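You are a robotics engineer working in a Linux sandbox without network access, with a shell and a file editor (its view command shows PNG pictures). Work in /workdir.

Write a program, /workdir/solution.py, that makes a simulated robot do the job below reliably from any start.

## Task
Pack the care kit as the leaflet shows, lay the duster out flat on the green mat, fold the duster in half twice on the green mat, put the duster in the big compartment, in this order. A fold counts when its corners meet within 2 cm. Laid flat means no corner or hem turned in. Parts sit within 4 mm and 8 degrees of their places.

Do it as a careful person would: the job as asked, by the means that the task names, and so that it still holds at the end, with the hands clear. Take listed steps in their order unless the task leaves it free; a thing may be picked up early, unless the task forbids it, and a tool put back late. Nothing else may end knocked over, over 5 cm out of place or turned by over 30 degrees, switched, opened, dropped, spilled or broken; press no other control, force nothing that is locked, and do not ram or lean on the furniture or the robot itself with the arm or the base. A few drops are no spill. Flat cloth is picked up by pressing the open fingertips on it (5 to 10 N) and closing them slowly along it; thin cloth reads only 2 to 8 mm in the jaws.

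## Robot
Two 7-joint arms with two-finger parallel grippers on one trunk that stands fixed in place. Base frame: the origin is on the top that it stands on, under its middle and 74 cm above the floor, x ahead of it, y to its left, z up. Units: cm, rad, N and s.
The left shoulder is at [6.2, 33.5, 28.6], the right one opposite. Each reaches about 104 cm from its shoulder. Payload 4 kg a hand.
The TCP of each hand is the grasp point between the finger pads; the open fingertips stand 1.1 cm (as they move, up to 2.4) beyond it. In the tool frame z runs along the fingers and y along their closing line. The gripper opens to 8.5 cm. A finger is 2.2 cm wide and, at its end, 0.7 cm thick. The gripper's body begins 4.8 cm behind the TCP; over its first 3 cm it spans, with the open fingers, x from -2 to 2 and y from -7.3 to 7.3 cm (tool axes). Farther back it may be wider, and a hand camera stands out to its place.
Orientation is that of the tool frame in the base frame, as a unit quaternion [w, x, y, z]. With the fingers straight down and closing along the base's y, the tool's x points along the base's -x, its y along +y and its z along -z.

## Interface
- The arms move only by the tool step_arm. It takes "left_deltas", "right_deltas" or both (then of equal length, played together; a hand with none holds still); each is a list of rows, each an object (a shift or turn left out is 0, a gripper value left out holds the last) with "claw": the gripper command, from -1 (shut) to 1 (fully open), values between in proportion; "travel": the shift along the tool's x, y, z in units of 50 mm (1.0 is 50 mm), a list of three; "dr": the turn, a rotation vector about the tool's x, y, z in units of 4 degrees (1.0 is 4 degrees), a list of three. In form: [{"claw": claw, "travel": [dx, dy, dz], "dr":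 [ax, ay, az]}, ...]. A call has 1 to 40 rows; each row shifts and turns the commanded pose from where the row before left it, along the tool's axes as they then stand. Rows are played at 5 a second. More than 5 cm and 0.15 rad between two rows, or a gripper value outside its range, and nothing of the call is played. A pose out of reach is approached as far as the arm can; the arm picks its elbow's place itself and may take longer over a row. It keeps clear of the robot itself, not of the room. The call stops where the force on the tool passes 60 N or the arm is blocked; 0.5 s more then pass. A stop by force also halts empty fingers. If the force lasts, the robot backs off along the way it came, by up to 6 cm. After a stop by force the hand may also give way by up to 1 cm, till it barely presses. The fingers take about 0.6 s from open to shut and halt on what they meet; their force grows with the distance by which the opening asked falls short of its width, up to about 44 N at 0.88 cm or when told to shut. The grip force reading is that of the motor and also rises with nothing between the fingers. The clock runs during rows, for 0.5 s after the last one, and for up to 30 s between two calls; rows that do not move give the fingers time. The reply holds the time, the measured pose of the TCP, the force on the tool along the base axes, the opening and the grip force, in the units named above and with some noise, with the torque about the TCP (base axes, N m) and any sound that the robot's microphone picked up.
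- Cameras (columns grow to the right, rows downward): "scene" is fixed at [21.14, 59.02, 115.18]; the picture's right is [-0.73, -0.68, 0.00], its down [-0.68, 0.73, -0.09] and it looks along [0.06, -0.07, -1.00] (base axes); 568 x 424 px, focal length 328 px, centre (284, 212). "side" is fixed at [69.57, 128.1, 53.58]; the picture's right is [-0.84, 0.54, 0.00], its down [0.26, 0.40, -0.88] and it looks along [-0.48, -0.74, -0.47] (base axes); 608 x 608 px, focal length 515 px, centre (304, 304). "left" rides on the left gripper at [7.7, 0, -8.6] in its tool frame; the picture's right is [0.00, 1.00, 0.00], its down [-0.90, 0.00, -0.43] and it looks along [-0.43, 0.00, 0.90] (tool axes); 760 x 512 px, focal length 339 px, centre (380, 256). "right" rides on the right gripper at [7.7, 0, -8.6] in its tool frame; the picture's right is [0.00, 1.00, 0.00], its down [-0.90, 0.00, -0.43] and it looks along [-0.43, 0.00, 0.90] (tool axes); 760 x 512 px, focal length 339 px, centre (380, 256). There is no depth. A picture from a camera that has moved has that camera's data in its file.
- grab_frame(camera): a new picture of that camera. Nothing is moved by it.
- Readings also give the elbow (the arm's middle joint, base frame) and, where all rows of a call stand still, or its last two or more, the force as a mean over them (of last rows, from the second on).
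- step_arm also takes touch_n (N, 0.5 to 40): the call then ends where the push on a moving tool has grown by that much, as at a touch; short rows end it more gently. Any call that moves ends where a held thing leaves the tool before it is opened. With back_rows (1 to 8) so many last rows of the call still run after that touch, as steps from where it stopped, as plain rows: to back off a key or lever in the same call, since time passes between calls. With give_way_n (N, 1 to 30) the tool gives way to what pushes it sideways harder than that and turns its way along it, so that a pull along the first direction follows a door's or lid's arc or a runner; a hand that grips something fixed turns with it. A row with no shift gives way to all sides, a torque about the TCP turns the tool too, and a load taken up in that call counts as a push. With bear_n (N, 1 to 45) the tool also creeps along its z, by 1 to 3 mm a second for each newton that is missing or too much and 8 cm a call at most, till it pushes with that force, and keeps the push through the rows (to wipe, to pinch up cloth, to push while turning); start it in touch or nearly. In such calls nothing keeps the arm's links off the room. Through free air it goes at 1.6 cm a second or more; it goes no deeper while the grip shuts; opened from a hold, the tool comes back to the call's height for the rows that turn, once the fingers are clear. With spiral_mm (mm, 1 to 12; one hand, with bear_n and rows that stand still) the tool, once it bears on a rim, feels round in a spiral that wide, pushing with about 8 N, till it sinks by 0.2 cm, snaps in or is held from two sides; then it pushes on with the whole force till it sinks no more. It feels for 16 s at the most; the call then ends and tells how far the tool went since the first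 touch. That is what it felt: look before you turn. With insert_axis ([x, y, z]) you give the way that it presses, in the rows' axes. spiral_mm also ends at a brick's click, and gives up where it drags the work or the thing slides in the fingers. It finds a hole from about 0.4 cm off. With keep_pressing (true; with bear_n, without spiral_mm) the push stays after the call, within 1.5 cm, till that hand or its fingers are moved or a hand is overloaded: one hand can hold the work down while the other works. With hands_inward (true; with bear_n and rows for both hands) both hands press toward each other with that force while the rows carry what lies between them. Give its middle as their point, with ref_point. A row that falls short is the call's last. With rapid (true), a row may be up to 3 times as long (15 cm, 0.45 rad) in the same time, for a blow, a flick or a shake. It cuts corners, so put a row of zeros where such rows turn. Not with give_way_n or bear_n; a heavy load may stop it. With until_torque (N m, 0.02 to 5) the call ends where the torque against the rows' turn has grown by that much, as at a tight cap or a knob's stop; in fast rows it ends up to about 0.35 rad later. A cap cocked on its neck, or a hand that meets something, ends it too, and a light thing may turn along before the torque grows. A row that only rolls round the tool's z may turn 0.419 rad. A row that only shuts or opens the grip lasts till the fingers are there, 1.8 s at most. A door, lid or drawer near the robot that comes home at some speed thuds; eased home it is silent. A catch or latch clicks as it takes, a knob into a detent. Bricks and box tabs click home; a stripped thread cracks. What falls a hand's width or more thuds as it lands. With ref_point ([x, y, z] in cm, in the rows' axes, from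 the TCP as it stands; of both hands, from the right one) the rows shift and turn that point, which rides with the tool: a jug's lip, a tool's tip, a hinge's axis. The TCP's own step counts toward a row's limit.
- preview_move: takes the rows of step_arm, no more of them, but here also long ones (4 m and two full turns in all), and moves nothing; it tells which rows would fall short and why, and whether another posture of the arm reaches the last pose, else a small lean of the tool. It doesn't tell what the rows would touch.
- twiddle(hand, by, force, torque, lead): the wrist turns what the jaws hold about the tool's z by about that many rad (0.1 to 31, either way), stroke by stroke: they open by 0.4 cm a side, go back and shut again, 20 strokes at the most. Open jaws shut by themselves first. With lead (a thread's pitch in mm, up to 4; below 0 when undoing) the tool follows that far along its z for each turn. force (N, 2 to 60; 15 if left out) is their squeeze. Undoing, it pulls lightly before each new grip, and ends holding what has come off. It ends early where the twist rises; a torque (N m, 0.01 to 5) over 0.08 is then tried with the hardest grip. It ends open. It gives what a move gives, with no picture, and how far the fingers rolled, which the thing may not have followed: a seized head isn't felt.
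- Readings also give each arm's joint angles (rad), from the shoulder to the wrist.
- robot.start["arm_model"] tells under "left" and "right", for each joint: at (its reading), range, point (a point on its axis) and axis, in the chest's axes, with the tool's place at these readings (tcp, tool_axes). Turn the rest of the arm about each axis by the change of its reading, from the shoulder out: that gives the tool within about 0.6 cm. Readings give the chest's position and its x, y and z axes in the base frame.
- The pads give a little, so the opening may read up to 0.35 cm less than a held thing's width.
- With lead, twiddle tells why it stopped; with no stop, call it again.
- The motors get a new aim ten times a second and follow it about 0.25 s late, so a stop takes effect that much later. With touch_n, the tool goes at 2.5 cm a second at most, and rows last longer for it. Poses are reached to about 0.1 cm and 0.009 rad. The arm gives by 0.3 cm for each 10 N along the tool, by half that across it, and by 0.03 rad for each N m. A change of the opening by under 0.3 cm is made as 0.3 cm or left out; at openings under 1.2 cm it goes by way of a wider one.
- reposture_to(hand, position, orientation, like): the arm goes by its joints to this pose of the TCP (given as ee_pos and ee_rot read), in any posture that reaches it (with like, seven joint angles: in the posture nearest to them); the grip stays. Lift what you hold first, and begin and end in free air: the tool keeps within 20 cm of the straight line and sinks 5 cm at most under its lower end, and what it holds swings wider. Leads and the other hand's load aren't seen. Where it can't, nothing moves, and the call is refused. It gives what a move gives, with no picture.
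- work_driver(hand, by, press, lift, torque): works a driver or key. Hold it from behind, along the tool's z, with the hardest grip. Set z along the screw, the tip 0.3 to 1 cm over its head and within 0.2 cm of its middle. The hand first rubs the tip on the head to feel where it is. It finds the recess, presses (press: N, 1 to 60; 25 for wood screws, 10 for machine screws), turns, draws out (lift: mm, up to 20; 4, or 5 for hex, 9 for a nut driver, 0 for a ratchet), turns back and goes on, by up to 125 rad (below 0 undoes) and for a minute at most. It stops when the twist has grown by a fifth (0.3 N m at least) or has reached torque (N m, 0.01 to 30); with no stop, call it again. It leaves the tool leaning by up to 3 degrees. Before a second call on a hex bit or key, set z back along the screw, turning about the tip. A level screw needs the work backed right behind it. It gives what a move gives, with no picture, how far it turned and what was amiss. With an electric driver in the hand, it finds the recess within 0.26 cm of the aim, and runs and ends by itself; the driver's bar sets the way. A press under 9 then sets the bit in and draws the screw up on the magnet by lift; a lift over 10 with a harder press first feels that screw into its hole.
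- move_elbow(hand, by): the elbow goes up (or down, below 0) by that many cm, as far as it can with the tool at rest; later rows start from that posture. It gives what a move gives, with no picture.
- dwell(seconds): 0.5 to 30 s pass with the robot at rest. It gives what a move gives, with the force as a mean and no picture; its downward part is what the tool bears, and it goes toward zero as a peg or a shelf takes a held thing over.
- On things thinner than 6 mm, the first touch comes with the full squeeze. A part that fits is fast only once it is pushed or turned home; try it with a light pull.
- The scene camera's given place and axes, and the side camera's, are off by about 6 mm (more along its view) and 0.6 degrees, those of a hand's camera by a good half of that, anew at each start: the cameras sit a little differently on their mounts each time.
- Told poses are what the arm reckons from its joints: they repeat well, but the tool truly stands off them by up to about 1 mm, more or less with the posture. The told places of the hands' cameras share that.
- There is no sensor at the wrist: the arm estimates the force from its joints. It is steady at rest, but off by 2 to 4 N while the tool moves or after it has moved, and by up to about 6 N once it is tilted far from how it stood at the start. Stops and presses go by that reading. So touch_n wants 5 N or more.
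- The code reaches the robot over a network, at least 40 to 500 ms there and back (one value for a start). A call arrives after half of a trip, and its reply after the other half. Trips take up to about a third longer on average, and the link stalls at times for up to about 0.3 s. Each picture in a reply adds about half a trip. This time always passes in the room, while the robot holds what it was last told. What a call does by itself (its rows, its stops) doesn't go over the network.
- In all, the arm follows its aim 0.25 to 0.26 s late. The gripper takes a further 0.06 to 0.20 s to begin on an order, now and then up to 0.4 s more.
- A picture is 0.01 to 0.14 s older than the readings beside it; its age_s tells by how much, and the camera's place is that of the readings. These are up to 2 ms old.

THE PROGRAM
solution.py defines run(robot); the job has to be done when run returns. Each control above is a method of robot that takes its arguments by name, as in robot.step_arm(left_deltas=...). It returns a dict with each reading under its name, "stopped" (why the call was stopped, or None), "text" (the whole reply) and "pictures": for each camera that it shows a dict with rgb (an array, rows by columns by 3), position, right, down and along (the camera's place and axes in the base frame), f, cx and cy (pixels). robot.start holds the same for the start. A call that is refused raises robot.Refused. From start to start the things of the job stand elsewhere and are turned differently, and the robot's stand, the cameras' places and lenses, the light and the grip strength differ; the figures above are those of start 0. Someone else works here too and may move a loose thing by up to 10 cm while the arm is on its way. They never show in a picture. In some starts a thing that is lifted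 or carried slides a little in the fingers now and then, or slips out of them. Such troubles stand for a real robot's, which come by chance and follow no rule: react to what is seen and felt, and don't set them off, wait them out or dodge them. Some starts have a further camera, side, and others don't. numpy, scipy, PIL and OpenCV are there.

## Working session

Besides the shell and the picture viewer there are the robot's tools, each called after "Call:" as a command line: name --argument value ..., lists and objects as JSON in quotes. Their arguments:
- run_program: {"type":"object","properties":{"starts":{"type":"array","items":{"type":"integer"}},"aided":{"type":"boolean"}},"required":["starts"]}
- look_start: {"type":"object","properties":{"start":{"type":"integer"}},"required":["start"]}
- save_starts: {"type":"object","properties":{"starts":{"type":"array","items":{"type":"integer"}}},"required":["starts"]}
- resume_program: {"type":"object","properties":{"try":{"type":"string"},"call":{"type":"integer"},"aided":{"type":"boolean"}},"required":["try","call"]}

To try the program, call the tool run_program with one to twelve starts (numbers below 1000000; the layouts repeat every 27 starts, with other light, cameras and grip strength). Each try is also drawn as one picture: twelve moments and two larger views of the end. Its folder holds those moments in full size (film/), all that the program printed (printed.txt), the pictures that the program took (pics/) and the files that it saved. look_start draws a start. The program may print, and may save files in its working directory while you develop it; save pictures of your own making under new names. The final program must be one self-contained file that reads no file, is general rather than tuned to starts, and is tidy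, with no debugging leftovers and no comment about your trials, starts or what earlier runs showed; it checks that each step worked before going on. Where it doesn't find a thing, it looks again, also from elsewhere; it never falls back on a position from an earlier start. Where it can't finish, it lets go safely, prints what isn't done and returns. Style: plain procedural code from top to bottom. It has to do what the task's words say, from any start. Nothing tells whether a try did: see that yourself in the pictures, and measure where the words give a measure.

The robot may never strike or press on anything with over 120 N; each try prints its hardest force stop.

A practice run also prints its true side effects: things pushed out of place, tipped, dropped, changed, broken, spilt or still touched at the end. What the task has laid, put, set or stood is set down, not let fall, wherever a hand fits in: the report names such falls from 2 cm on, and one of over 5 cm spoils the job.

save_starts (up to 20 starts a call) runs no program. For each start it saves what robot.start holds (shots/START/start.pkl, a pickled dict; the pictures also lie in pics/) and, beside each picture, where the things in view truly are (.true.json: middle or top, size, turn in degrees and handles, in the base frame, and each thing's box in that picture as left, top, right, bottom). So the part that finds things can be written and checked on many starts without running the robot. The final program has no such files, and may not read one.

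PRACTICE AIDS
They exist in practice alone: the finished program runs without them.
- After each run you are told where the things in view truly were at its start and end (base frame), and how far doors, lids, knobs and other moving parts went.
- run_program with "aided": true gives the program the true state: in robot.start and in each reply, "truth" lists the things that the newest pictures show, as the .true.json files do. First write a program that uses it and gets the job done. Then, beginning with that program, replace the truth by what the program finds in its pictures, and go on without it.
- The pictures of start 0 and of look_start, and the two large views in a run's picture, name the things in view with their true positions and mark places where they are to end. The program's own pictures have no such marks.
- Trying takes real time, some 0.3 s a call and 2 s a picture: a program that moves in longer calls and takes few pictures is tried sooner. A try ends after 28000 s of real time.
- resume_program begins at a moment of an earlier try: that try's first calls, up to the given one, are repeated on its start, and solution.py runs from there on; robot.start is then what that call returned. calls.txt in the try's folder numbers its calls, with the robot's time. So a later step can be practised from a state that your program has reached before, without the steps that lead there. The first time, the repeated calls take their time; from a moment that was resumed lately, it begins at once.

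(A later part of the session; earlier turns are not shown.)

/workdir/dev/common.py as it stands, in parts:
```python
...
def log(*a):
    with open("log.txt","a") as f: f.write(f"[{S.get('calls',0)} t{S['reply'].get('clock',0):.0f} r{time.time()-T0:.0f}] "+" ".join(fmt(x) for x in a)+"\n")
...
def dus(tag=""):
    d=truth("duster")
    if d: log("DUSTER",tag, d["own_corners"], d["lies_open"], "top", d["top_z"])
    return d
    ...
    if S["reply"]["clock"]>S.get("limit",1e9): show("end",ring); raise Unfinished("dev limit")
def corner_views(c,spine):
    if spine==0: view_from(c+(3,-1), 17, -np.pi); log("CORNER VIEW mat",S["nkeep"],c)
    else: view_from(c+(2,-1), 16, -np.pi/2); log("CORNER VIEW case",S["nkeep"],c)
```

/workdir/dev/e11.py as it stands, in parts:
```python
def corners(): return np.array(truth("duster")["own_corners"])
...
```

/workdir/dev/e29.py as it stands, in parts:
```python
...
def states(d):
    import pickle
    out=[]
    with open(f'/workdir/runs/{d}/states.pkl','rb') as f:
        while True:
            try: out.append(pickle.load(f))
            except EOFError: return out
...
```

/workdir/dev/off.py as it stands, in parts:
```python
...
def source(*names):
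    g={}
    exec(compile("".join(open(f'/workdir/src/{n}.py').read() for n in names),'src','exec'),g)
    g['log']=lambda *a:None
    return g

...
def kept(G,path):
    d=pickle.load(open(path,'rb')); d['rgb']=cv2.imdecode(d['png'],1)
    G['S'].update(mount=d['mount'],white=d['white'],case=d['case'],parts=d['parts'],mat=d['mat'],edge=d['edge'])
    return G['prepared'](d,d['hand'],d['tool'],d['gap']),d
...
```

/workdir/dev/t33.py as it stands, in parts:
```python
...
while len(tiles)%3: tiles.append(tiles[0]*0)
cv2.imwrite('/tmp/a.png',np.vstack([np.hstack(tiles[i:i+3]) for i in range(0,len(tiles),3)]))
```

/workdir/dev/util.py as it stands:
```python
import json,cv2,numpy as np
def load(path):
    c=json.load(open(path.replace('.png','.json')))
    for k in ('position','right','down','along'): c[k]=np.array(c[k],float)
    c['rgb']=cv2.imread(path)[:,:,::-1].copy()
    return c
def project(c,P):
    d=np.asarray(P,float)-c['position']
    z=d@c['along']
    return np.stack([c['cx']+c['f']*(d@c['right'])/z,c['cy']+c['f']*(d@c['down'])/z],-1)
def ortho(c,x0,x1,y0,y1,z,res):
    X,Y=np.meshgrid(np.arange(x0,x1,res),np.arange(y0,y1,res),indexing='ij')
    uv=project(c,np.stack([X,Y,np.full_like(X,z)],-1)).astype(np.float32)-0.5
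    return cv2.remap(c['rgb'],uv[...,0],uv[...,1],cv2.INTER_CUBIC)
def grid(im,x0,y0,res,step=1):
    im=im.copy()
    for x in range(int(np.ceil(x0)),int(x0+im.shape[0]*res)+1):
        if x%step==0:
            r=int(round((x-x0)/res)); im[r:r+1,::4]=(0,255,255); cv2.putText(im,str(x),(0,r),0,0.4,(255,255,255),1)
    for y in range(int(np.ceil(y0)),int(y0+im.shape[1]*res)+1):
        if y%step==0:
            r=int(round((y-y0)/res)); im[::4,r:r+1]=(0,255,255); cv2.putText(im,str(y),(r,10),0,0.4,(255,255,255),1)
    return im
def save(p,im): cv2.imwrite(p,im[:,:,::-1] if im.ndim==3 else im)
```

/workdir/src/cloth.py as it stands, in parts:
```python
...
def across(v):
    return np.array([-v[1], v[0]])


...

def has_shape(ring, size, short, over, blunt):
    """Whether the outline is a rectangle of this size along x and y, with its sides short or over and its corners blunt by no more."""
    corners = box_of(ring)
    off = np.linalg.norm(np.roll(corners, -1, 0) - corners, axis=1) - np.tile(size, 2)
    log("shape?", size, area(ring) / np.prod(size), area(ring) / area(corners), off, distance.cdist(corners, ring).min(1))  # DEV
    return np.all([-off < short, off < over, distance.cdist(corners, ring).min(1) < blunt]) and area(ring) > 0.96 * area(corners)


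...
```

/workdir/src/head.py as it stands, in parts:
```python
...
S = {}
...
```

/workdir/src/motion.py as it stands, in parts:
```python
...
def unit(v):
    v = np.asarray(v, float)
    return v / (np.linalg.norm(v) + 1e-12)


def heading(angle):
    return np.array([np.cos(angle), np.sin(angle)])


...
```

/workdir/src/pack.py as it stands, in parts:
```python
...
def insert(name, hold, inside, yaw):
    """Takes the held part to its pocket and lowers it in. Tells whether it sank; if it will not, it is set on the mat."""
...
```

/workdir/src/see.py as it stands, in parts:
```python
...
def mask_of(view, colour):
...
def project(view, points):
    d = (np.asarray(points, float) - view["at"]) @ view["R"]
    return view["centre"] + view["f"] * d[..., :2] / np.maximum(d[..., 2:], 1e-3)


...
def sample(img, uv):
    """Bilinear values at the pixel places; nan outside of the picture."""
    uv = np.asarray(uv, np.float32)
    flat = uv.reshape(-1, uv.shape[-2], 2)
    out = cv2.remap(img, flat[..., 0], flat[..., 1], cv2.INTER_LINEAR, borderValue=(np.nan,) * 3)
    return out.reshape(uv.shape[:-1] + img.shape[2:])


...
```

```bash
cd /workdir; cat > dev/hems.py <<'E'
import sys,glob,pickle; sys.path.insert(0,'dev')
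from off import *
G=source('head','motion','see','kit','pack','cloth')
np.set_printoptions(suppress=True,precision=1,linewidth=200)
rows=[]
for r in sys.argv[1:]:
  for d in sorted(glob.glob(f'runs/{r}_*')):
    try: f=open(d+'/states.pkl','rb')
    except: continue
    st=[]
    while True:
        try: st.append(pickle.load(f))
        except EOFError: break
    for s in st:
        if s['ring'] is None or not s['truth'] or s['name'] in('slid','put','fold1','fold2','done'): continue
        ring=s['ring']; c=np.array(s['truth']['own_corners']); A=G['area'](ring)/29.8**2
        if A>0.85: continue
        import itertools
        for a,b in itertools.permutations(G['tips_on'](ring),2):
            line=b['at']-a['at']; L=np.linalg.norm(line); bw=G['bow'](ring,a,b)
            if 23<L<33 and G['unit'](line)[1]>0.55 and bw<5 and all(0.9<t['angle']<2.2 for t in (a,b)):
                da,db=[np.linalg.norm(c[:,:2]-t['at'],axis=1) for t in (a,b)]
                good=da.min()<2.5 and db.min()<2.5 and (da.argmin()-db.argmin())%2==1
                rows.append((good,A,d[5:],s['n'],s['name'],round(L,1),round(bw,1),round(a['angle'],2),round(b['angle'],2),round(G['unit'](line)[1],2),round(da.min(),1),round(db.min(),1),(da.argmin()-db.argmin())%4))
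for r in sorted(rows): print(int(r[0]),'%.2f'%r[1],*r[2:])
E
python3 dev/hems.py 065 066 067 068 069 070 071
```

```text
0 0.17 065_start110 24 end 24.5 3.2 1.06 1.71 1.0 2.2 1.0 2
0 0.17 065_start110 24 end 26.5 3.7 1.02 1.71 0.98 1.1 1.0 2
0 0.25 065_start108 24 end 23.1 4.5 1.65 1.56 0.92 0.3 2.1 2
0 0.25 065_start108 24 end 25.7 3.0 1.33 1.56 0.86 4.2 2.1 2
0 0.26 071_start171 11 left 23.3 4.6 1.16 1.73 0.98 10.0 4.4 3
0 0.28 071_start171 19 right 23.5 2.3 1.88 1.47 0.95 4.7 4.9 1
0 0.28 071_start163 4 none 23.0 3.5 1.72 1.51 0.97 0.5 6.2 3
0 0.28 071_start163 4 none 26.4 4.2 2.1 1.51 1.0 5.6 6.2 3
0 0.28 069_start136 29 left 23.4 2.2 1.13 2.1 0.89 2.0 9.1 3
0 0.29 065_start108 9 left 24.8 2.5 1.95 1.81 0.96 2.9 5.1 1
0 0.30 071_start163 3 left 23.8 3.3 1.67 1.62 0.99 0.4 6.1 3
0 0.30 071_start163 3 left 27.0 3.2 1.94 1.77 0.99 3.6 0.3 2
0 0.30 071_start163 3 left 30.8 4.4 1.94 1.62 1.0 3.6 6.1 2
0 0.30 065_start109 19 end 27.1 3.3 1.35 1.44 0.99 2.8 5.4 3
0 0.30 071_start171 21 none 25.6 2.1 1.25 1.98 0.85 6.1 4.7 2
0 0.30 071_start171 21 none 29.2 3.7 1.25 1.47 0.9 6.1 0.4 2
0 0.31 071_start185 16 right 27.8 4.8 1.57 1.63 1.0 2.0 11.6 2
0 0.32 071_start173 3 right 26.4 2.0 1.99 1.22 1.0 8.3 7.0 3
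0 0.32 069_start147 9 left 24.7 3.9 2.11 1.5 1.0 0.2 1.7 2
0 0.32 069_start147 9 left 27.8 4.7 0.94 1.5 1.0 4.4 1.7 2
0 0.32 065_start110 23 right 25.0 2.1 1.81 1.75 1.0 2.5 1.4 2
0 0.32 065_start110 23 right 29.3 3.1 1.81 2.03 0.99 2.5 4.0 2
0 0.33 069_start136 19 right 26.6 3.1 1.63 1.32 0.97 0.5 5.3 3
0 0.33 069_start136 19 right 26.6 3.9 1.63 2.18 0.94 0.5 3.3 3
0 0.33 069_start147 7 right 25.5 3.2 1.51 1.5 0.78 6.2 0.5 2
0 0.33 069_start147 7 right 29.1 3.8 1.61 1.5 0.68 7.9 0.5 2
0 0.33 069_start143 18 right 29.8 3.3 1.32 1.67 0.85 0.4 10.5 2
0 0.33 069_start143 19 right 29.2 3.0 1.5 1.74 0.84 0.1 10.5 2
0 0.33 071_start173 2 right 26.3 2.0 2.01 1.19 1.0 8.0 7.2 3
0 0.34 065_start108 23 right 23.6 3.0 2.13 1.52 0.68 1.2 0.4 2
0 0.34 065_start108 23 right 24.9 3.1 1.74 2.1 0.58 3.9 4.8 2
0 0.34 065_start108 23 right 28.2 2.6 1.74 1.52 0.66 3.9 0.4 2
0 0.34 071_start163 2 right 28.0 3.9 1.46 1.44 0.99 0.6 0.9 2
0 0.35 071_start171 23 left 23.5 3.0 1.68 1.54 0.8 4.3 0.3 3
0 0.35 069_start136 27 right 24.1 4.3 1.65 1.51 0.68 4.0 0.2 2
0 0.35 071_start169 20 right 25.5 2.5 1.77 1.34 0.96 4.8 5.9 3
0 0.36 069_start147 28 left 28.6 3.1 1.94 1.99 1.0 0.2 4.2 2
0 0.36 069_start147 28 left 31.5 3.0 1.94 1.5 1.0 0.2 0.1 2
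0 0.36 069_start136 25 right 26.4 4.7 1.76 1.69 0.93 0.8 7.2 2
0 0.36 071_start169 7 right 28.8 2.4 1.86 2.05 0.98 0.7 2.3 2
0 0.36 069_start136 9 right 23.3 0.8 1.71 1.91 0.97 13.3 10.5 1
0 0.36 069_start136 9 right 26.7 4.4 1.71 1.17 0.91 13.3 8.0 1
0 0.36 065_start110 11 right 31.4 4.2 1.7 1.46 0.98 4.1 3.9 2
0 0.37 069_start144 29 left 23.9 4.4 1.32 2.01 0.73 4.4 0.6 3
0 0.37 069_start147 17 right 25.8 4.1 2.19 2.0 0.83 5.5 3.8 2
0 0.37 069_start147 17 right 29.1 3.7 2.19 1.46 0.87 5.5 0.3 2
0 0.37 069_start136 2 right 27.0 1.2 1.21 1.65 0.97 1.1 2.3 2
0 0.38 071_start171 10 none 25.2 2.8 1.38 1.16 0.67 7.3 0.4 1
0 0.38 065_start109 6 left 30.2 3.5 1.76 1.0 0.98 1.1 0.8 2
0 0.38 069_start144 3 left 24.0 3.0 1.75 1.64 0.76 0.3 4.2 3
0 0.40 065_start108 20 right 27.9 3.1 1.62 1.22 0.96 1.3 10.2 2
0 0.41 071_start178 7 left 25.8 4.0 2.13 1.58 0.76 5.0 0.4 3
0 0.41 065_start108 21 right 27.5 1.3 1.39 1.29 0.96 0.2 10.2 2
0 0.41 069_start143 27 left 28.9 4.8 1.85 1.74 0.77 5.0 0.5 2
0 0.43 065_start128 20 right 28.6 1.4 1.62 1.09 0.96 0.2 4.8 1
0 0.44 065_start128 7 left 25.7 0.8 0.95 1.59 0.82 2.7 0.2 1
0 0.45 071_start173 4 left 27.2 5.0 1.38 1.64 0.65 4.8 0.2 3
0 0.45 065_start121 15 right 26.0 2.6 1.12 1.53 0.74 0.9 0.6 2
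0 0.46 065_start128 16 left 23.1 0.6 1.2 1.66 0.74 3.6 0.5 3
0 0.46 065_start110 5 none 23.9 2.0 1.45 1.4 0.99 1.1 2.7 3
0 0.46 071_start178 12 left 23.9 4.0 2.04 1.65 0.68 4.6 0.2 3
0 0.46 071_start163 6 right 23.3 1.9 1.54 1.71 0.63 3.7 0.3 3
0 0.46 065_start110 17 left 23.6 1.1 1.74 1.41 0.91 0.2 3.5 2
0 0.47 071_start169 21 left 28.6 2.1 1.0 1.55 0.74 2.8 0.4 1
0 0.47 065_start121 11 left 24.4 1.5 1.54 1.56 0.9 0.6 2.5 1
0 0.49 071_start181 4 left 27.7 4.3 1.99 1.63 0.64 4.7 0.1 1
0 0.52 071_start169 16 none 23.5 2.1 1.89 1.33 1.0 4.0 0.7 1
0 0.52 071_start178 8 hem 28.6 3.4 1.37 1.52 0.78 0.8 0.3 2
0 0.57 065_start109 5 none 27.1 4.2 2.1 1.05 0.96 5.0 1.9 3
0 0.59 069_start147 18 none 24.7 0.7 1.54 1.58 1.0 0.5 3.8 1
0 0.60 065_start121 7 none 24.1 1.0 1.65 1.47 1.0 0.3 4.2 3
0 0.61 069_start144 5 none 23.9 0.8 1.6 1.51 0.99 1.5 4.1 3
0 0.62 069_start144 10 none 23.5 0.5 1.7 1.47 1.0 0.5 2.7 1
0 0.64 069_start144 30 right 29.2 4.9 2.09 1.65 0.95 6.4 0.3 1
0 0.66 069_start147 30 hem 28.2 3.1 2.18 1.6 0.97 4.2 0.2 3
1 0.28 071_start171 19 right 23.7 4.6 2.18 1.97 1.0 0.5 0.2 3
1 0.34 071_start169 5 none 24.9 3.1 1.81 2.1 0.99 0.9 1.8 1
1 0.34 071_start181 14 right 27.0 3.9 1.58 2.04 0.99 1.0 1.5 3
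1 0.39 071_start169 10 right 27.2 2.4 1.4 1.75 0.87 2.3 0.8 1
1 0.39 065_start128 3 right 26.7 1.6 1.65 1.18 0.92 0.3 0.5 1
1 0.41 071_start178 7 left 26.9 0.8 1.02 1.58 0.84 1.9 0.4 3
1 0.41 069_start143 27 left 26.7 0.6 1.74 1.74 0.87 0.3 0.5 3
1 0.42 065_start108 22 left 23.7 2.7 1.45 1.65 0.89 0.8 0.2 3
1 0.42 071_start171 6 right 25.0 3.8 2.0 1.48 0.86 0.2 0.4 3
1 0.42 071_start181 19 left 25.9 4.7 1.5 1.48 0.9 0.4 0.1 1
1 0.42 071_start169 8 none 24.1 1.2 1.52 1.32 0.84 0.3 0.1 3
1 0.43 071_start181 12 left 24.1 2.1 1.28 1.57 0.63 0.6 0.1 3
1 0.44 069_start155 3 hem 28.5 1.0 1.51 1.4 0.93 0.5 0.5 1
1 0.44 071_start181 18 left 25.3 4.8 1.65 1.57 0.89 0.5 0.1 1
1 0.44 069_start147 29 left 25.2 1.0 1.61 1.75 0.89 0.2 0.3 1
1 0.44 065_start108 12 right 23.0 2.6 2.0 1.45 0.55 1.1 0.4 1
1 0.45 071_start181 16 none 25.6 1.3 1.64 2.09 0.85 0.9 1.5 1
1 0.45 071_start171 13 none 28.5 2.1 1.67 1.13 0.83 0.5 0.3 1
1 0.46 071_start178 12 left 27.0 0.9 1.65 0.92 0.77 0.2 0.0 3
1 0.46 071_start178 10 left 28.2 1.3 1.73 0.92 0.74 0.4 0.7 3
1 0.47 071_start178 11 right 24.2 2.6 1.91 1.49 0.94 0.8 1.5 3
1 0.48 069_start147 16 left 27.6 1.8 1.56 1.23 0.61 0.2 1.2 1
1 0.49 071_start181 4 left 28.6 1.3 0.98 1.63 0.74 0.7 0.1 1
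1 0.50 065_start115 3 hem 25.7 3.6 1.81 1.76 0.74 0.7 1.2 1
1 0.51 069_start144 9 right 27.2 1.7 1.92 1.41 0.82 1.0 0.3 3
1 0.52 071_start178 8 hem 23.4 2.6 1.74 1.52 0.83 0.6 0.3 1
1 0.53 071_start178 18 left 23.6 1.7 1.56 1.6 0.67 0.2 0.1 1
1 0.53 071_start178 18 left 28.7 1.1 0.94 1.56 0.74 0.9 0.2 1
1 0.55 071_start185 5 left 26.9 1.4 1.22 1.62 0.65 1.2 0.5 3
1 0.56 065_start121 20 hem 26.7 1.1 1.17 1.68 0.79 1.5 0.3 3
1 0.56 069_start136 20 left 29.5 2.5 1.04 1.65 0.68 1.1 0.5 3
1 0.57 065_start108 13 hem 26.2 1.4 1.61 1.57 0.97 0.2 2.3 3
1 0.57 069_start144 14 left 24.5 1.4 1.68 1.63 0.98 0.4 1.2 3
1 0.57 069_start144 24 right 28.7 0.7 0.98 1.54 0.64 0.5 0.2 3
1 0.58 065_start121 6 right 28.5 3.4 1.65 1.55 0.92 0.8 0.5 1
1 0.58 065_start110 8 hem 27.1 2.6 1.54 1.58 0.94 0.4 0.3 1
1 0.59 069_start143 10 hem 28.6 1.3 1.64 1.58 0.98 0.6 0.2 1
1 0.60 069_start144 26 left 26.6 1.4 1.68 2.14 0.99 0.3 1.0 1
1 0.60 069_start143 4 right 28.5 2.9 0.9 1.64 0.97 1.2 0.3 3
1 0.61 069_start143 5 none 23.1 0.5 1.59 1.55 0.99 0.7 1.9 1
1 0.61 065_start109 3 left 26.2 1.0 1.7 2.0 0.94 0.5 1.1 3
1 0.61 069_start144 25 left 27.5 1.4 1.63 1.97 0.98 0.4 0.8 1
1 0.62 071_start173 10 hem 25.3 1.5 1.78 1.57 0.99 1.0 0.5 3
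1 0.62 065_start128 13 left 24.4 1.2 1.59 1.52 0.93 0.7 0.1 3
1 0.63 069_start144 34 end 27.3 1.0 1.64 1.65 0.98 0.7 0.3 1
1 0.63 071_start164 4 hem 28.6 2.4 1.64 1.52 1.0 0.7 0.0 1
1 0.64 071_start173 7 left 28.6 0.4 1.53 1.35 1.0 0.9 1.3 1
1 0.64 069_start143 20 hem 27.8 0.5 1.57 1.69 0.96 0.3 0.4 1
1 0.64 071_start173 5 hem 27.9 2.9 1.71 1.54 0.97 0.4 0.4 1
1 0.64 071_start163 8 hem 28.8 1.3 1.54 1.78 0.93 0.3 0.9 1
1 0.65 069_start136 11 hem 27.7 1.7 1.38 1.77 1.0 0.9 0.3 3
1 0.67 065_start128 19 left 29.1 0.2 1.48 1.45 1.0 1.2 1.1 1
1 0.68 069_start147 21 hem 28.8 1.3 1.59 1.68 1.0 0.4 0.3 3
1 0.69 069_start136 3 hem 29.0 1.0 1.67 1.54 0.88 0.6 0.2 3
1 0.69 071_start169 22 end 29.7 1.1 1.69 1.55 1.0 0.8 1.0 3
1 0.70 065_start109 4 right 26.9 1.5 2.11 1.54 1.0 0.8 0.4 1
1 0.70 071_start185 17 hem 27.2 0.7 1.46 1.55 0.9 0.3 0.3 3
1 0.70 071_start185 13 hem 27.4 0.4 1.64 1.56 1.0 0.6 0.3 1
1 0.72 071_start169 11 hem 28.7 1.6 1.6 1.88 0.99 0.3 0.5 3
1 0.73 065_start109 8 hem 28.8 0.6 1.57 1.6 1.0 0.6 0.3 1
1 0.73 069_start136 21 hem 29.3 2.5 2.19 1.61 0.99 2.0 0.1 1
1 0.73 065_start128 17 hem 28.3 1.0 1.7 1.59 0.99 0.6 0.2 1
1 0.75 069_start136 15 hem 28.9 0.8 1.49 1.59 1.0 1.8 0.5 1
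1 0.75 065_start128 8 hem 28.9 0.8 1.56 1.59 1.0 0.6 0.3 3
1 0.75 071_start185 6 hem 28.9 1.3 1.64 1.62 1.0 0.4 0.3 1
1 0.75 071_start178 19 hem 29.1 0.8 1.58 1.57 1.0 0.6 0.2 3
1 0.75 071_start181 5 hem 28.7 0.8 1.69 1.58 1.0 0.4 0.4 3
1 0.79 065_start115 9 hem 29.5 1.0 1.56 1.59 0.99 0.5 1.4 3
```

```bash
cd /workdir; cat > dev/t34.py <<'E'
"""flat corners from overview pictures"""
import sys,glob,pickle; sys.path.insert(0,'dev')
from off import *
from scipy import ndimage
G=source('head','motion','see','kit','pack','cloth')
np.set_printoptions(suppress=True,precision=1,linewidth=200)
def states(d):
    try: f=open(d+'/states.pkl','rb')
    except: return
    while True:
        try: yield pickle.load(f)
        except EOFError: return
out=[]
for r in sys.argv[1:]:
  for d in sorted(glob.glob(f'runs/{r}_*')):
    for s in states(d):
        if s['ring'] is None or not s['truth'] or s['name'] not in('hem','fold1') or s['truth']['lies_open']<0.96: continue
        try: views=[kept(G,f"{d}/k{s['k']-j:03d}.pkl")[0] for j in (1,0)]
        except Exception as e: print(d,e); continue
        box=G['box_of'](s['ring']); c=np.array(s['truth']['own_corners'])
        for k in range(4):
            t=c[np.linalg.norm(c[:,:2]-box[k],axis=1).argmin()]
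            a,b=G['unit'](box[(k+1)%4]-box[k]),G['unit'](box[k-1]-box[k])
            u=np.arange(-2,8,0.1); P=box[k]+u[:,None,None]*a+u[None,:,None]*b; P=np.dstack([P,np.full(P.shape[:2],0.4)])
            ims=[G['sample'](v['img'],G['project'](v,P)) for v in views]
            out.append(dict(name=f"{d[5:8]}_{d[14:]}:{s['n']}.{k}",off=np.array([(t[:2]-box[k])@a,(t[:2]-box[k])@b]),z=t[2],blunt=np.linalg.norm(s['ring']-box[k],axis=1).min(),ims=ims,k=k))
pickle.dump(out,open('/tmp/flatc.pkl','wb'))
out.sort(key=lambda o:-np.linalg.norm(o['off']))
for o in out[:60]: print(o['name'],o['off'],o['z'],'%.2f'%o['blunt'])
print([round(o['blunt'],2) for o in out[60:]])
tiles=[]
for o in out[:40]:
    im=np.hstack([cv2.resize(np.clip(np.nan_to_num(m,nan=.3)*200,0,255).astype(np.uint8)[:80,:80,::-1],None,fx=2,fy=2,interpolation=cv2.INTER_CUBIC) for m in o['ims']]).copy()
    cv2.putText(im,f"{o['name']} {o['off']} z{o['z']} b{o['blunt']:.2f}",(1,12),0,.4,(255,255,255),1); tiles.append(im)
cv2.imwrite('/tmp/a.png',np.vstack([np.hstack(tiles[i:i+5]) for i in range(0,40,5)]))
E
python3 dev/t34.py 065 069 070 071
```

```text
069_136:13.3 [2.1 2.4] 1.3 1.72
071_173:16.0 [1.7 2.4] 1.8 1.69
069_143:12.3 [1.3 1.9] 1.4 1.50
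069_136:23.0 [1.9 1. ] 0.3 1.27
065_115:11.3 [1.2 1.5] 0.9 1.27
071_163:10.3 [1.5 0.8] 1.2 0.81
069_136:17.3 [0.3 1.5] 1.6 0.87
065_108:16.3 [ 1.5 -0.3] 0.3 0.35
071_164:6.0 [1.2 0.9] 0.9 1.08
065_115:13.2 [-0.   1.4] 0.3 0.97
065_121:24.1 [0.9 1. ] 1.8 1.10
071_185:19.1 [0.3 1. ] 0.3 1.11
065_121:24.3 [ 0.4 -0.9] 0.3 0.23
069_155:5.1 [0.9 0.1] 0.2 0.91
065_108:16.2 [0.2 0.9] 0.3 0.88
070_136:3.3 [ 0.9 -0.1] 0.8 0.35
071_173:18.1 [0.9 0.1] 0.3 0.79
069_143:14.3 [0.2 0.9] 1.4 0.54
065_115:13.0 [-0.4  0.7] 0.3 0.03
070_136:1.2 [0.4 0.7] 1.2 0.94
065_115:11.2 [-0.7  0.3] 0.3 0.39
069_136:17.2 [0.3 0.6] 0.1 0.89
069_136:5.2 [0.4 0.6] 1.2 0.77
069_143:12.0 [ 0.5 -0.5] 0.9 0.16
071_164:6.2 [-0.1  0.7] 0.1 0.87
069_143:22.0 [0.5 0.4] 1.1 0.40
065_121:24.0 [ 0.2 -0.6] 0.3 0.45
071_185:19.0 [ 0.2 -0.5] 0.3 0.15
069_136:13.0 [ 0.3 -0.5] 0.3 0.34
069_136:17.0 [0.5 0.2] 0.3 0.80
065_115:11.0 [0.  0.5] 1.0 0.14
069_155:5.3 [-0.4 -0.3] 0.5 0.07
069_136:5.0 [0.4 0.2] 0.8 0.56
069_155:5.2 [ 0.  -0.5] 0.4 0.37
071_163:10.2 [0.4 0.3] 0.2 0.76
069_136:23.3 [-0.2  0.4] 1.2 0.01
070_136:1.0 [0.4 0.2] 0.8 0.55
070_136:3.0 [ 0.4 -0.3] 0.3 0.36
071_181:7.1 [0.3 0.3] 0.5 0.47
071_173:16.1 [0.3 0.3] 0.7 0.54
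069_136:23.2 [0.4 0.2] -0.2 0.58
065_128:10.0 [0.3 0.3] 0.5 0.55
071_181:7.0 [-0.3 -0.2] 0.6 0.12
071_178:21.0 [0.2 0.3] 0.8 0.48
065_121:24.2 [0.3 0.3] 1.0 0.40
065_109:10.0 [ 0.3 -0.1] 0.3 0.43
069_143:22.1 [ 0.1 -0.3] 0.3 0.35
069_136:5.3 [ 0.2 -0.3] 0.4 0.17
069_136:13.2 [0.  0.3] 0.0 0.52
069_147:23.1 [ 0.3 -0. ] 1.0 0.58
071_178:21.2 [ 0.3 -0.1] 0.9 0.48
071_181:7.2 [ 0.3 -0. ] 0.3 0.56
071_181:7.3 [-0.1 -0.3] 0.3 0.30
069_147:23.2 [ 0.2 -0.2] 0.6 0.21
065_108:16.0 [0.1 0.3] 1.1 0.31
071_163:10.1 [-0.1  0.3] 0.0 0.42
069_136:23.1 [0.1 0.3] 1.1 0.70
065_109:10.3 [ 0.3 -0.1] 0.3 0.41
071_178:21.1 [ 0.2 -0.2] 0.3 0.48
071_173:16.2 [ 0.1 -0.3] 0.5 0.24
[np.float64(0.31), np.float64(0.14), np.float64(0.3), np.float64(0.52), np.float64(0.34), np.float64(0.24), np.float64(0.34), np.float64(0.06), np.float64(0.41), np.float64(0.17), np.float64(0.26), np.float64(0.42), np.float64(0.14), np.float64(0.3), np.float64(0.53), np.float64(0.62), np.float64(0.4), np.float64(0.37), np.float64(0.72), np.float64(0.39), np.float64(0.46), np.float64(0.63), np.float64(0.36), np.float64(0.23), np.float64(0.15), np.float64(0.49), np.float64(0.64), np.float64(0.41), np.float64(0.19), np.float64(0.68), np.float64(0.08), np.float64(0.08), np.float64(0.4), np.float64(0.63), np.float64(0.46), np.float64(0.38)]
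```

View /tmp/a.png

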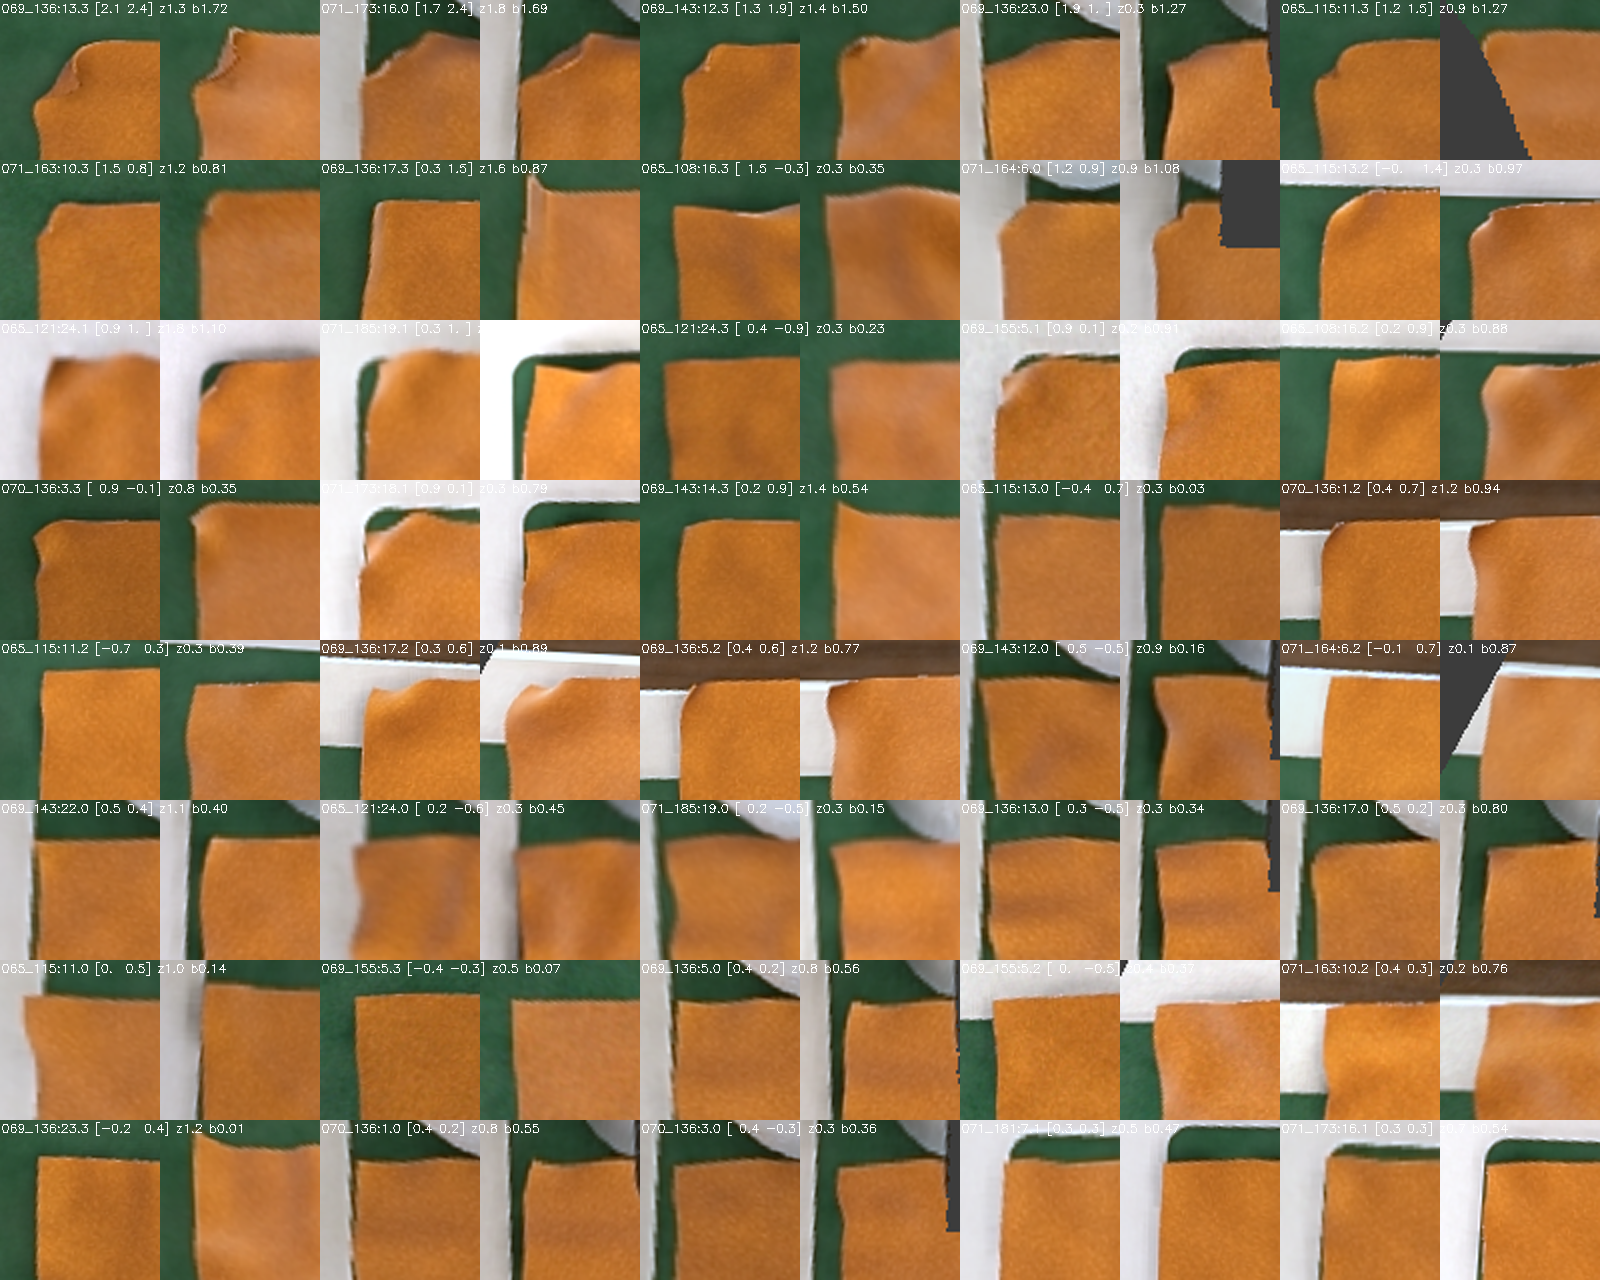

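```bash
cd /workdir; cat > dev/det.py <<'E'
def top_corner_off(view, corners, k, z):
    """How far inside of the corner k the topmost layer ends. The view shows its hems as fine steps in the brightness."""
    ways = [unit(corners[(k + step) % 4] - corners[k]) for step in (1, -1)]
    cell, cells = 0.05, np.moveaxis(np.mgrid[-2:10:240j, -2:10:240j], 0, -1)
    uv = project(view, np.dstack([corners[k] + cells @ ways, np.full((240, 240), z)]))
    cloth = ndimage.binary_fill_holes(sample(mask_of(view, "tan"), uv) > 0.5)
    inner, shade = ndimage.binary_erosion(cloth, iterations=6, border_value=1), np.log(np.nan_to_num(sample(view["img"], uv)[..., :2].sum(2)) + 0.02)
    slopes = [ndimage.gaussian_filter(shade, 1.2, order=order) * inner for order in ((1, 0), (0, 1))]
    slopes = np.dstack([s - ndimage.gaussian_filter(s, 4) for s in slopes])
    near, steps = np.moveaxis(np.mgrid[-12:13, -12:13], 0, -1), 0
    for normal in heading(np.arange(12) * np.pi / 12).T:
        line = np.exp(-(near @ normal) ** 2 - (near @ across(normal)) ** 2 / 72)
        steps = np.maximum(steps, np.abs(cv2.filter2D(slopes @ normal, -1, line / line.sum())))
    S["steps"] = steps / np.median(steps[inner]), cloth  # DEV
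    ends = ~cloth | inner & (steps > 3.2 * np.median(steps[inner]))
    reach = np.arange(0, 7, cell)
    rays = [ends[tuple(np.int32((2 + reach * heading(angle)[:, None]) / cell))] for angle in np.linspace(0.25, 1.32, 15)]
    return np.percentile([reach[ray].max(initial=0) for ray in rays], 30)
E
cat > dev/t35.py <<'E'
import sys,glob,pickle; sys.path.insert(0,'dev')
from off import *
G=source('head','motion','see','kit','pack','cloth'); exec(open('dev/det.py').read(),G) if 'top_corner_off' not in G else None
np.set_printoptions(suppress=True,precision=1,linewidth=200)
def states(d):
    try: f=open(d+'/states.pkl','rb')
    except: return
    while True:
        try: yield pickle.load(f)
        except EOFError: return
tiles=[]
for r in sys.argv[1:]:
  for d in sorted(glob.glob(f'runs/{r}_*')):
    for s in states(d):
        if s['ring'] is None or not s['truth'] or not(s['name'] in('put','done') or s['truth']['lies_open']<0.28 and G['has_shape'](s['ring'],(14.9,14.9),2,2,2)): continue
        box=G['box_of'](s['ring']); c=np.array(s['truth']['own_corners']); k=np.linalg.norm(box-np.median(c[:,:2],0),axis=1).argmin()
        incase=box[:,1].min()>55
        for j in range(s['k']-1,s['k']+2):
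            try: v,dd=kept(G,f"{d}/k{j:03d}.pkl")
            except: continue
            if j>s['k'] and 'corner_views' not in dd['by']: continue
            z=1.2 if incase else 0.7
            try: val=G['top_corner_off'](v,box,k,z)
            except Exception as e: print(e); continue
            st,cl=G['S']['steps']; D=np.linalg.norm(c[:,None,:2]-c[:,:2],axis=2).max(); top=np.linalg.norm(c[:,:2]-box[k],axis=1)
            print(d[5:],s['n'],s['name'],j,'dist %.0f'%np.linalg.norm(v['at']-c[0]),'val %.1f'%val,'true %.1f'%D,top[np.argsort(c[:,2])])
            im=cv2.cvtColor(np.clip(st*50,0,255).astype(np.uint8),cv2.COLOR_GRAY2BGR); im[~cl]=(0,80,0); im[st>3.2]=(0,0,255)
            cv2.putText(im,f"{d[5:8]}_{d[14:]}:{j} d{np.linalg.norm(v['at']-c[0]):.0f} v{val:.1f} t{D:.1f}",(1,12),0,.42,(255,255,255),1); tiles.append(im)
while len(tiles)%7: tiles.append(tiles[0]*0)
cv2.imwrite('/tmp/a.png',np.vstack([np.hstack(tiles[i:i+7]) for i in range(0,len(tiles),7)]))
E
python3 dev/t35.py 069 070 071 2>&1 | grep -v Warn
```

```text
069_start136 7 put 48 dist 47 val 2.8 true 2.6 [0.5 1.2 2.8 1.3]
069_start136 7 put 49 dist 57 val 2.5 true 2.6 [0.5 1.2 2.8 1.3]
069_start136 8 left 54 dist 35 val 2.3 true 4.2 [1.6 1.3 0.9 3.1]
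069_start136 8 left 55 dist 32 val 3.1 true 4.2 [1.6 1.3 0.9 3.1]
069_start143 16 put 64 dist 49 val 0.5 true 1.3 [1.  1.3 0.3 0.4]
069_start143 16 put 65 dist 59 val 0.0 true 1.3 [1.  1.3 0.3 0.4]
069_start143 24 put 83 dist 49 val 0.5 true 15.6 [ 1.7  1.2  0.2 15.7]
069_start143 24 put 84 dist 59 val 0.0 true 15.6 [ 1.7  1.2  0.2 15.7]
069_start143 25 left 89 dist 37 val 0.5 true 15.6 [ 1.6  1.2  0.6 16.2]
069_start143 25 left 90 dist 35 val 0.6 true 15.6 [ 1.6  1.2  0.6 16.2]
069_start147 25 put 75 dist 47 val 3.5 true 3.0 [0.2 0.3 0.2 2.8]
069_start147 25 put 76 dist 62 val 2.2 true 3.0 [0.2 0.3 0.2 2.8]
069_start155 7 put 48 dist 48 val 0.2 true 1.3 [1.3 0.9 0.1 0.4]
069_start155 7 put 49 dist 58 val 0.0 true 1.3 [1.3 0.9 0.1 0.4]
069_start155 8 done 54 dist 37 val 0.4 true 0.9 [0.2 0.2 0.7 0.9]
069_start155 8 done 55 dist 34 val 0.8 true 0.9 [0.2 0.2 0.7 0.9]
070_start136 5 put 11 dist 49 val 0.5 true 1.7 [1.6 0.7 0.5 0.7]
070_start136 5 put 12 dist 60 val 0.2 true 1.7 [1.6 0.7 0.5 0.7]
070_start136 6 done 19 dist 22 val 0.5 true 0.4 [0.5 0.5 0.4 0.3]
070_start136 6 done 20 dist 22 val 0.4 true 0.4 [0.5 0.5 0.4 0.3]
071_start163 12 put 24 dist 50 val 0.4 true 3.1 [3.3 1.2 0.6 0.3]
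071_start163 12 put 25 dist 61 val 0.4 true 3.1 [3.3 1.2 0.6 0.3]
071_start163 12 put 26 dist 26 val 0.5 true 3.1 [3.3 1.2 0.6 0.3]
071_start163 13 done 32 dist 34 val 0.2 true 0.5 [0.6 0.1 0.1 0.6]
071_start163 13 done 33 dist 24 val 0.5 true 0.5 [0.6 0.1 0.1 0.6]
071_start164 8 put 20 dist 48 val 0.4 true 1.9 [1.1 1.1 0.5 2. ]
071_start164 8 put 21 dist 64 val 1.1 true 1.9 [1.1 1.1 0.5 2. ]
071_start164 8 put 22 dist 27 val 1.3 true 1.9 [1.1 1.1 0.5 2. ]
071_start164 9 done 28 dist 34 val 1.9 true 2.2 [0.2 0.4 0.4 2. ]
071_start164 9 done 29 dist 25 val 1.8 true 2.2 [0.2 0.4 0.4 2. ]
071_start181 10 left 24 dist 49 val 0.2 true 0.7 [0.3 0.2 0.2 0.4]
071_start181 10 left 25 dist 58 val 0.3 true 0.7 [0.3 0.2 0.2 0.4]
```

View /tmp/a.png

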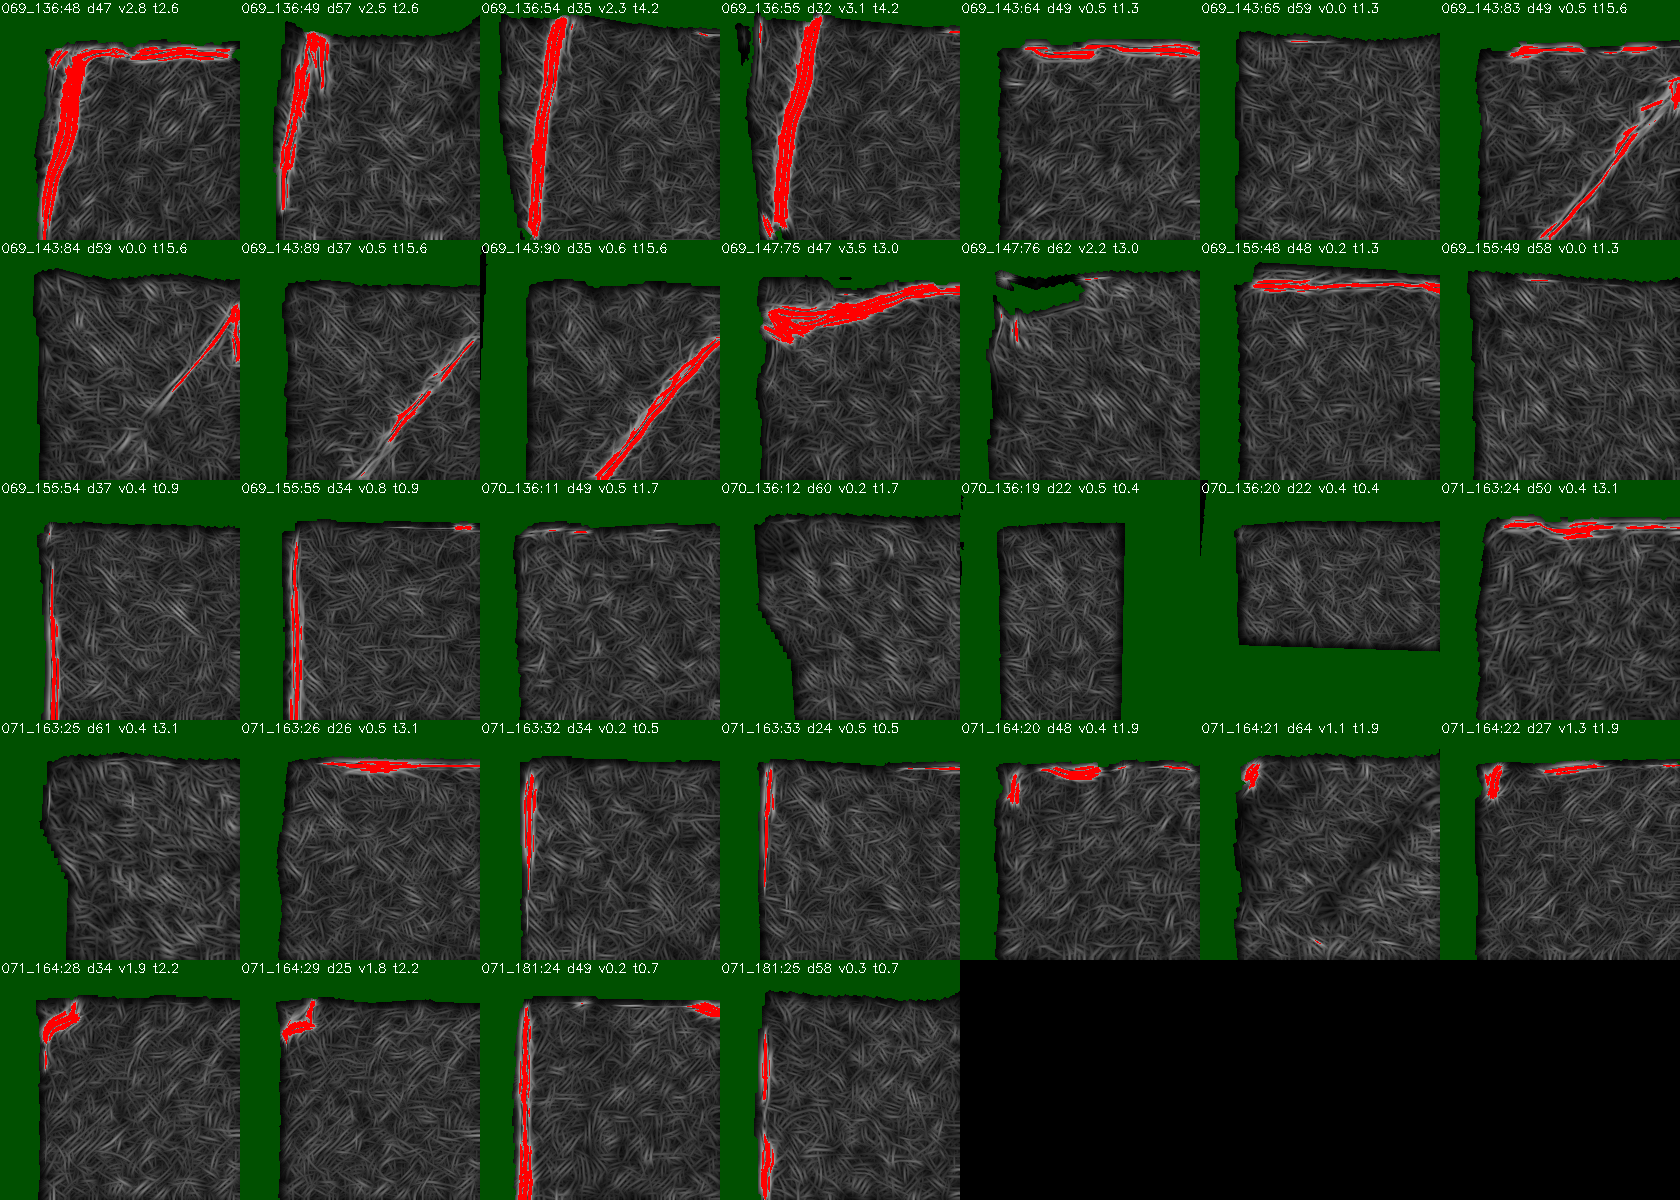

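```bash
cd /workdir; sed -i 's/np.mgrid\[-2:10:240j, -2:10:240j\]/np.mgrid[-2:12:280j, -2:12:280j]/; s/np.full((240, 240), z)/np.full((280, 280), z)/; s/np.arange(0, 7, cell)/np.arange(0, 11.5, cell)/' dev/det.py; cat > dev/t36.py <<'E'
import sys,glob,pickle,warnings; warnings.simplefilter('ignore'); sys.path.insert(0,'dev')
from off import *
G=source('head','motion','see','kit','pack','cloth'); exec(open('dev/det.py').read(),G) if 'top_corner_off' not in G else None
np.set_printoptions(suppress=True,precision=1,linewidth=200)
def states(d):
    try: f=open(d+'/states.pkl','rb')
    except: return
    while True:
        try: yield pickle.load(f)
        except EOFError: return
tiles=[]
for r in sys.argv[1:]:
  for d in sorted(glob.glob(f'runs/{r}_*')):
    for s in states(d):
        if s['ring'] is None or not s['truth'] or s['name'] not in('put','done','fold2'): continue
        box=G['box_of'](s['ring']); c=np.array(s['truth']['own_corners']); incase=box[:,1].min()>55
        vals=[]
        for j in range(s['k']-1,s['k']+2):
            try: v,dd=kept(G,f"{d}/k{j:03d}.pkl")
            except: continue
            if j>s['k'] and 'corner_views' not in dd['by']: continue
            row=[]
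            for k in range(4):
                try: row.append(G['top_corner_off'](v,box,k,1.2 if incase else 0.7))
                except Exception as e: row.append(np.nan); continue
                if s['name']=='fold2' and k>1:
                    st,cl=G['S']['steps']; im=cv2.cvtColor(np.clip(st*50,0,255).astype(np.uint8),cv2.COLOR_GRAY2BGR); im[~cl]=(0,80,0); im[st>3.2]=(0,0,255); im=im[:180,:180].copy()
                    cv2.putText(im,f"{d[5:8]}_{d[14:]}:{j}.{k} v{row[-1]:.1f}",(1,12),0,.42,(255,255,255),1); tiles.append(im)
            vals.append(np.array(row))
        o=np.argsort(c[:,0])
        print(d[5:],s['n'],s['name'],*vals,'true',(np.linalg.norm(c[o[0]]-c[o[1]]).round(1),np.linalg.norm(c[o[2]]-c[o[3]]).round(1)) if s['name']=='fold2' else np.linalg.norm(c[:,None,:2]-c[:,:2],axis=2).max().round(1))
while len(tiles)%9: tiles.append(tiles[0]*0)
cv2.imwrite('/tmp/a.png',np.vstack([np.hstack(tiles[i:i+9]) for i in range(0,len(tiles),9)]))
E
python3 dev/t36.py 065 069 070 071 2>&1 | sed 's/np.float64//g'
```

```text
065_start108 17 fold2 [0.1 0.4 0.5 0.3] [0.  0.  0.7 0.6] true ((0.7), (1.3))
065_start108 18 put [0.  0.  0.5 0.8] [0.  0.5 0.4 0. ] true 0.4
065_start109 11 fold2 [0.  0.  0.1 0.5] [4.5 0.  0.8 0. ] true ((2.1), (0.7))
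065_start109 12 put [0.  0.  1.4 0. ] [2.  0.8 0.3 0. ] true 1.4
065_start115 14 fold2 [0.1 0.7 0.7 1.9] [0.  0.  1.5 1.3] true ((5.1), (2.7))
065_start115 15 put [0.2 0.  6.8 6.3] [0.9 0.7 4.  3.5] true 5.5
069_start136 6 fold2 [0.  0.  0.  1.1] [0.2 0.  0.2 0.8] true ((1.2), (1.1))
069_start136 7 put [0.7 0.1 1.  2.8] [2.2 0.6 0.  2.5] true 2.6
069_start143 15 fold2 [0.  1.  0.  0.6] [0.  0.  1.1 0.8] true ((0.5), (0.3))
069_start143 16 put [0.1 0.  1.2 0.5] [0.  0.5 0.  0. ] true 1.3
069_start143 23 fold2 [0.1 1.4 0.1 0.9] [0.1 0.  0.2 0.4] true ((0.3), (4.2))
069_start143 24 put [3.7 5.6 5.9 9.4] [4.5 6.6 6.1 0. ] true 15.6
069_start147 24 fold2 [0.2 0.6 0.  0.4] [0.2 0.  0.  0.3] true ((0.8), (2.8))
069_start147 25 put [0.2 0.1 0.4 3.5] [0.9 0.6 0.  2.2] true 3.0
069_start155 6 fold2 [0.5 0.2 0.3 0.1] [0.3 0.  1.3 0.5] true ((0.3), (0.8))
069_start155 7 put [0.  0.  1.3 0.2] [0.2 0.2 0.2 0. ] true 1.3
069_start155 8 done [0.4 0.2 0.  0.4] [0.8 1.  0.  0.1] true 0.9
070_start136 4 fold2 [0.2 1.4 0.  0.7] [0.5 0.1 0.6 0. ] true ((1.1), (1.2))
070_start136 5 put [0.1 0.2 0.8 0.5] [0.5 0.8 0.  0.2] true 1.7
070_start136 6 done [2.7 2.5 9.8 9.8] [ 2.9 10.   9.7  2.3] true 0.4
071_start163 11 fold2 [0.3 0.1 0.2 0.7] [0.3 0.  0.8 0.7] [ 0.4 11.5 11.5  0.7] true ((2.3), (1.1))
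071_start163 12 put [0.1 0.1 1.  0.4] [0.2 0.5 0.  0.4] [0.1 4.7 4.4 0.5] true 3.1
071_start163 13 done [0.2 0.1 0.  0.1] [0.5 0.2 4.4 4.4] true 0.5
071_start164 7 fold2 [0.  1.1 0.  0.1] [0.  0.  0.9 0.4] [ 0.  11.5 11.5  0. ] true ((0.9), (2.2))
071_start164 8 put [0.4 0.  0.5 0.4] [1.9 0.  0.2 1.1] [0.2 0.  0.4 1.3] true 1.9
071_start164 9 done [1.9 1.2 0.  0. ] [1.8 0.2 2.6 3.1] true 2.2
071_start181 8 fold2 [0.  1.3 0.  0.2] [0.  0.  0.6 0.7] [ 0.  11.5 11.5  0.4] true ((0.2), (1.9))
071_start181 9 fold2 [0.  0.8 0.  0.2] [0.  0.  0.5 0.5] [ 0.  11.5 11.5  0.2] true ((0.2), (1.7))
```

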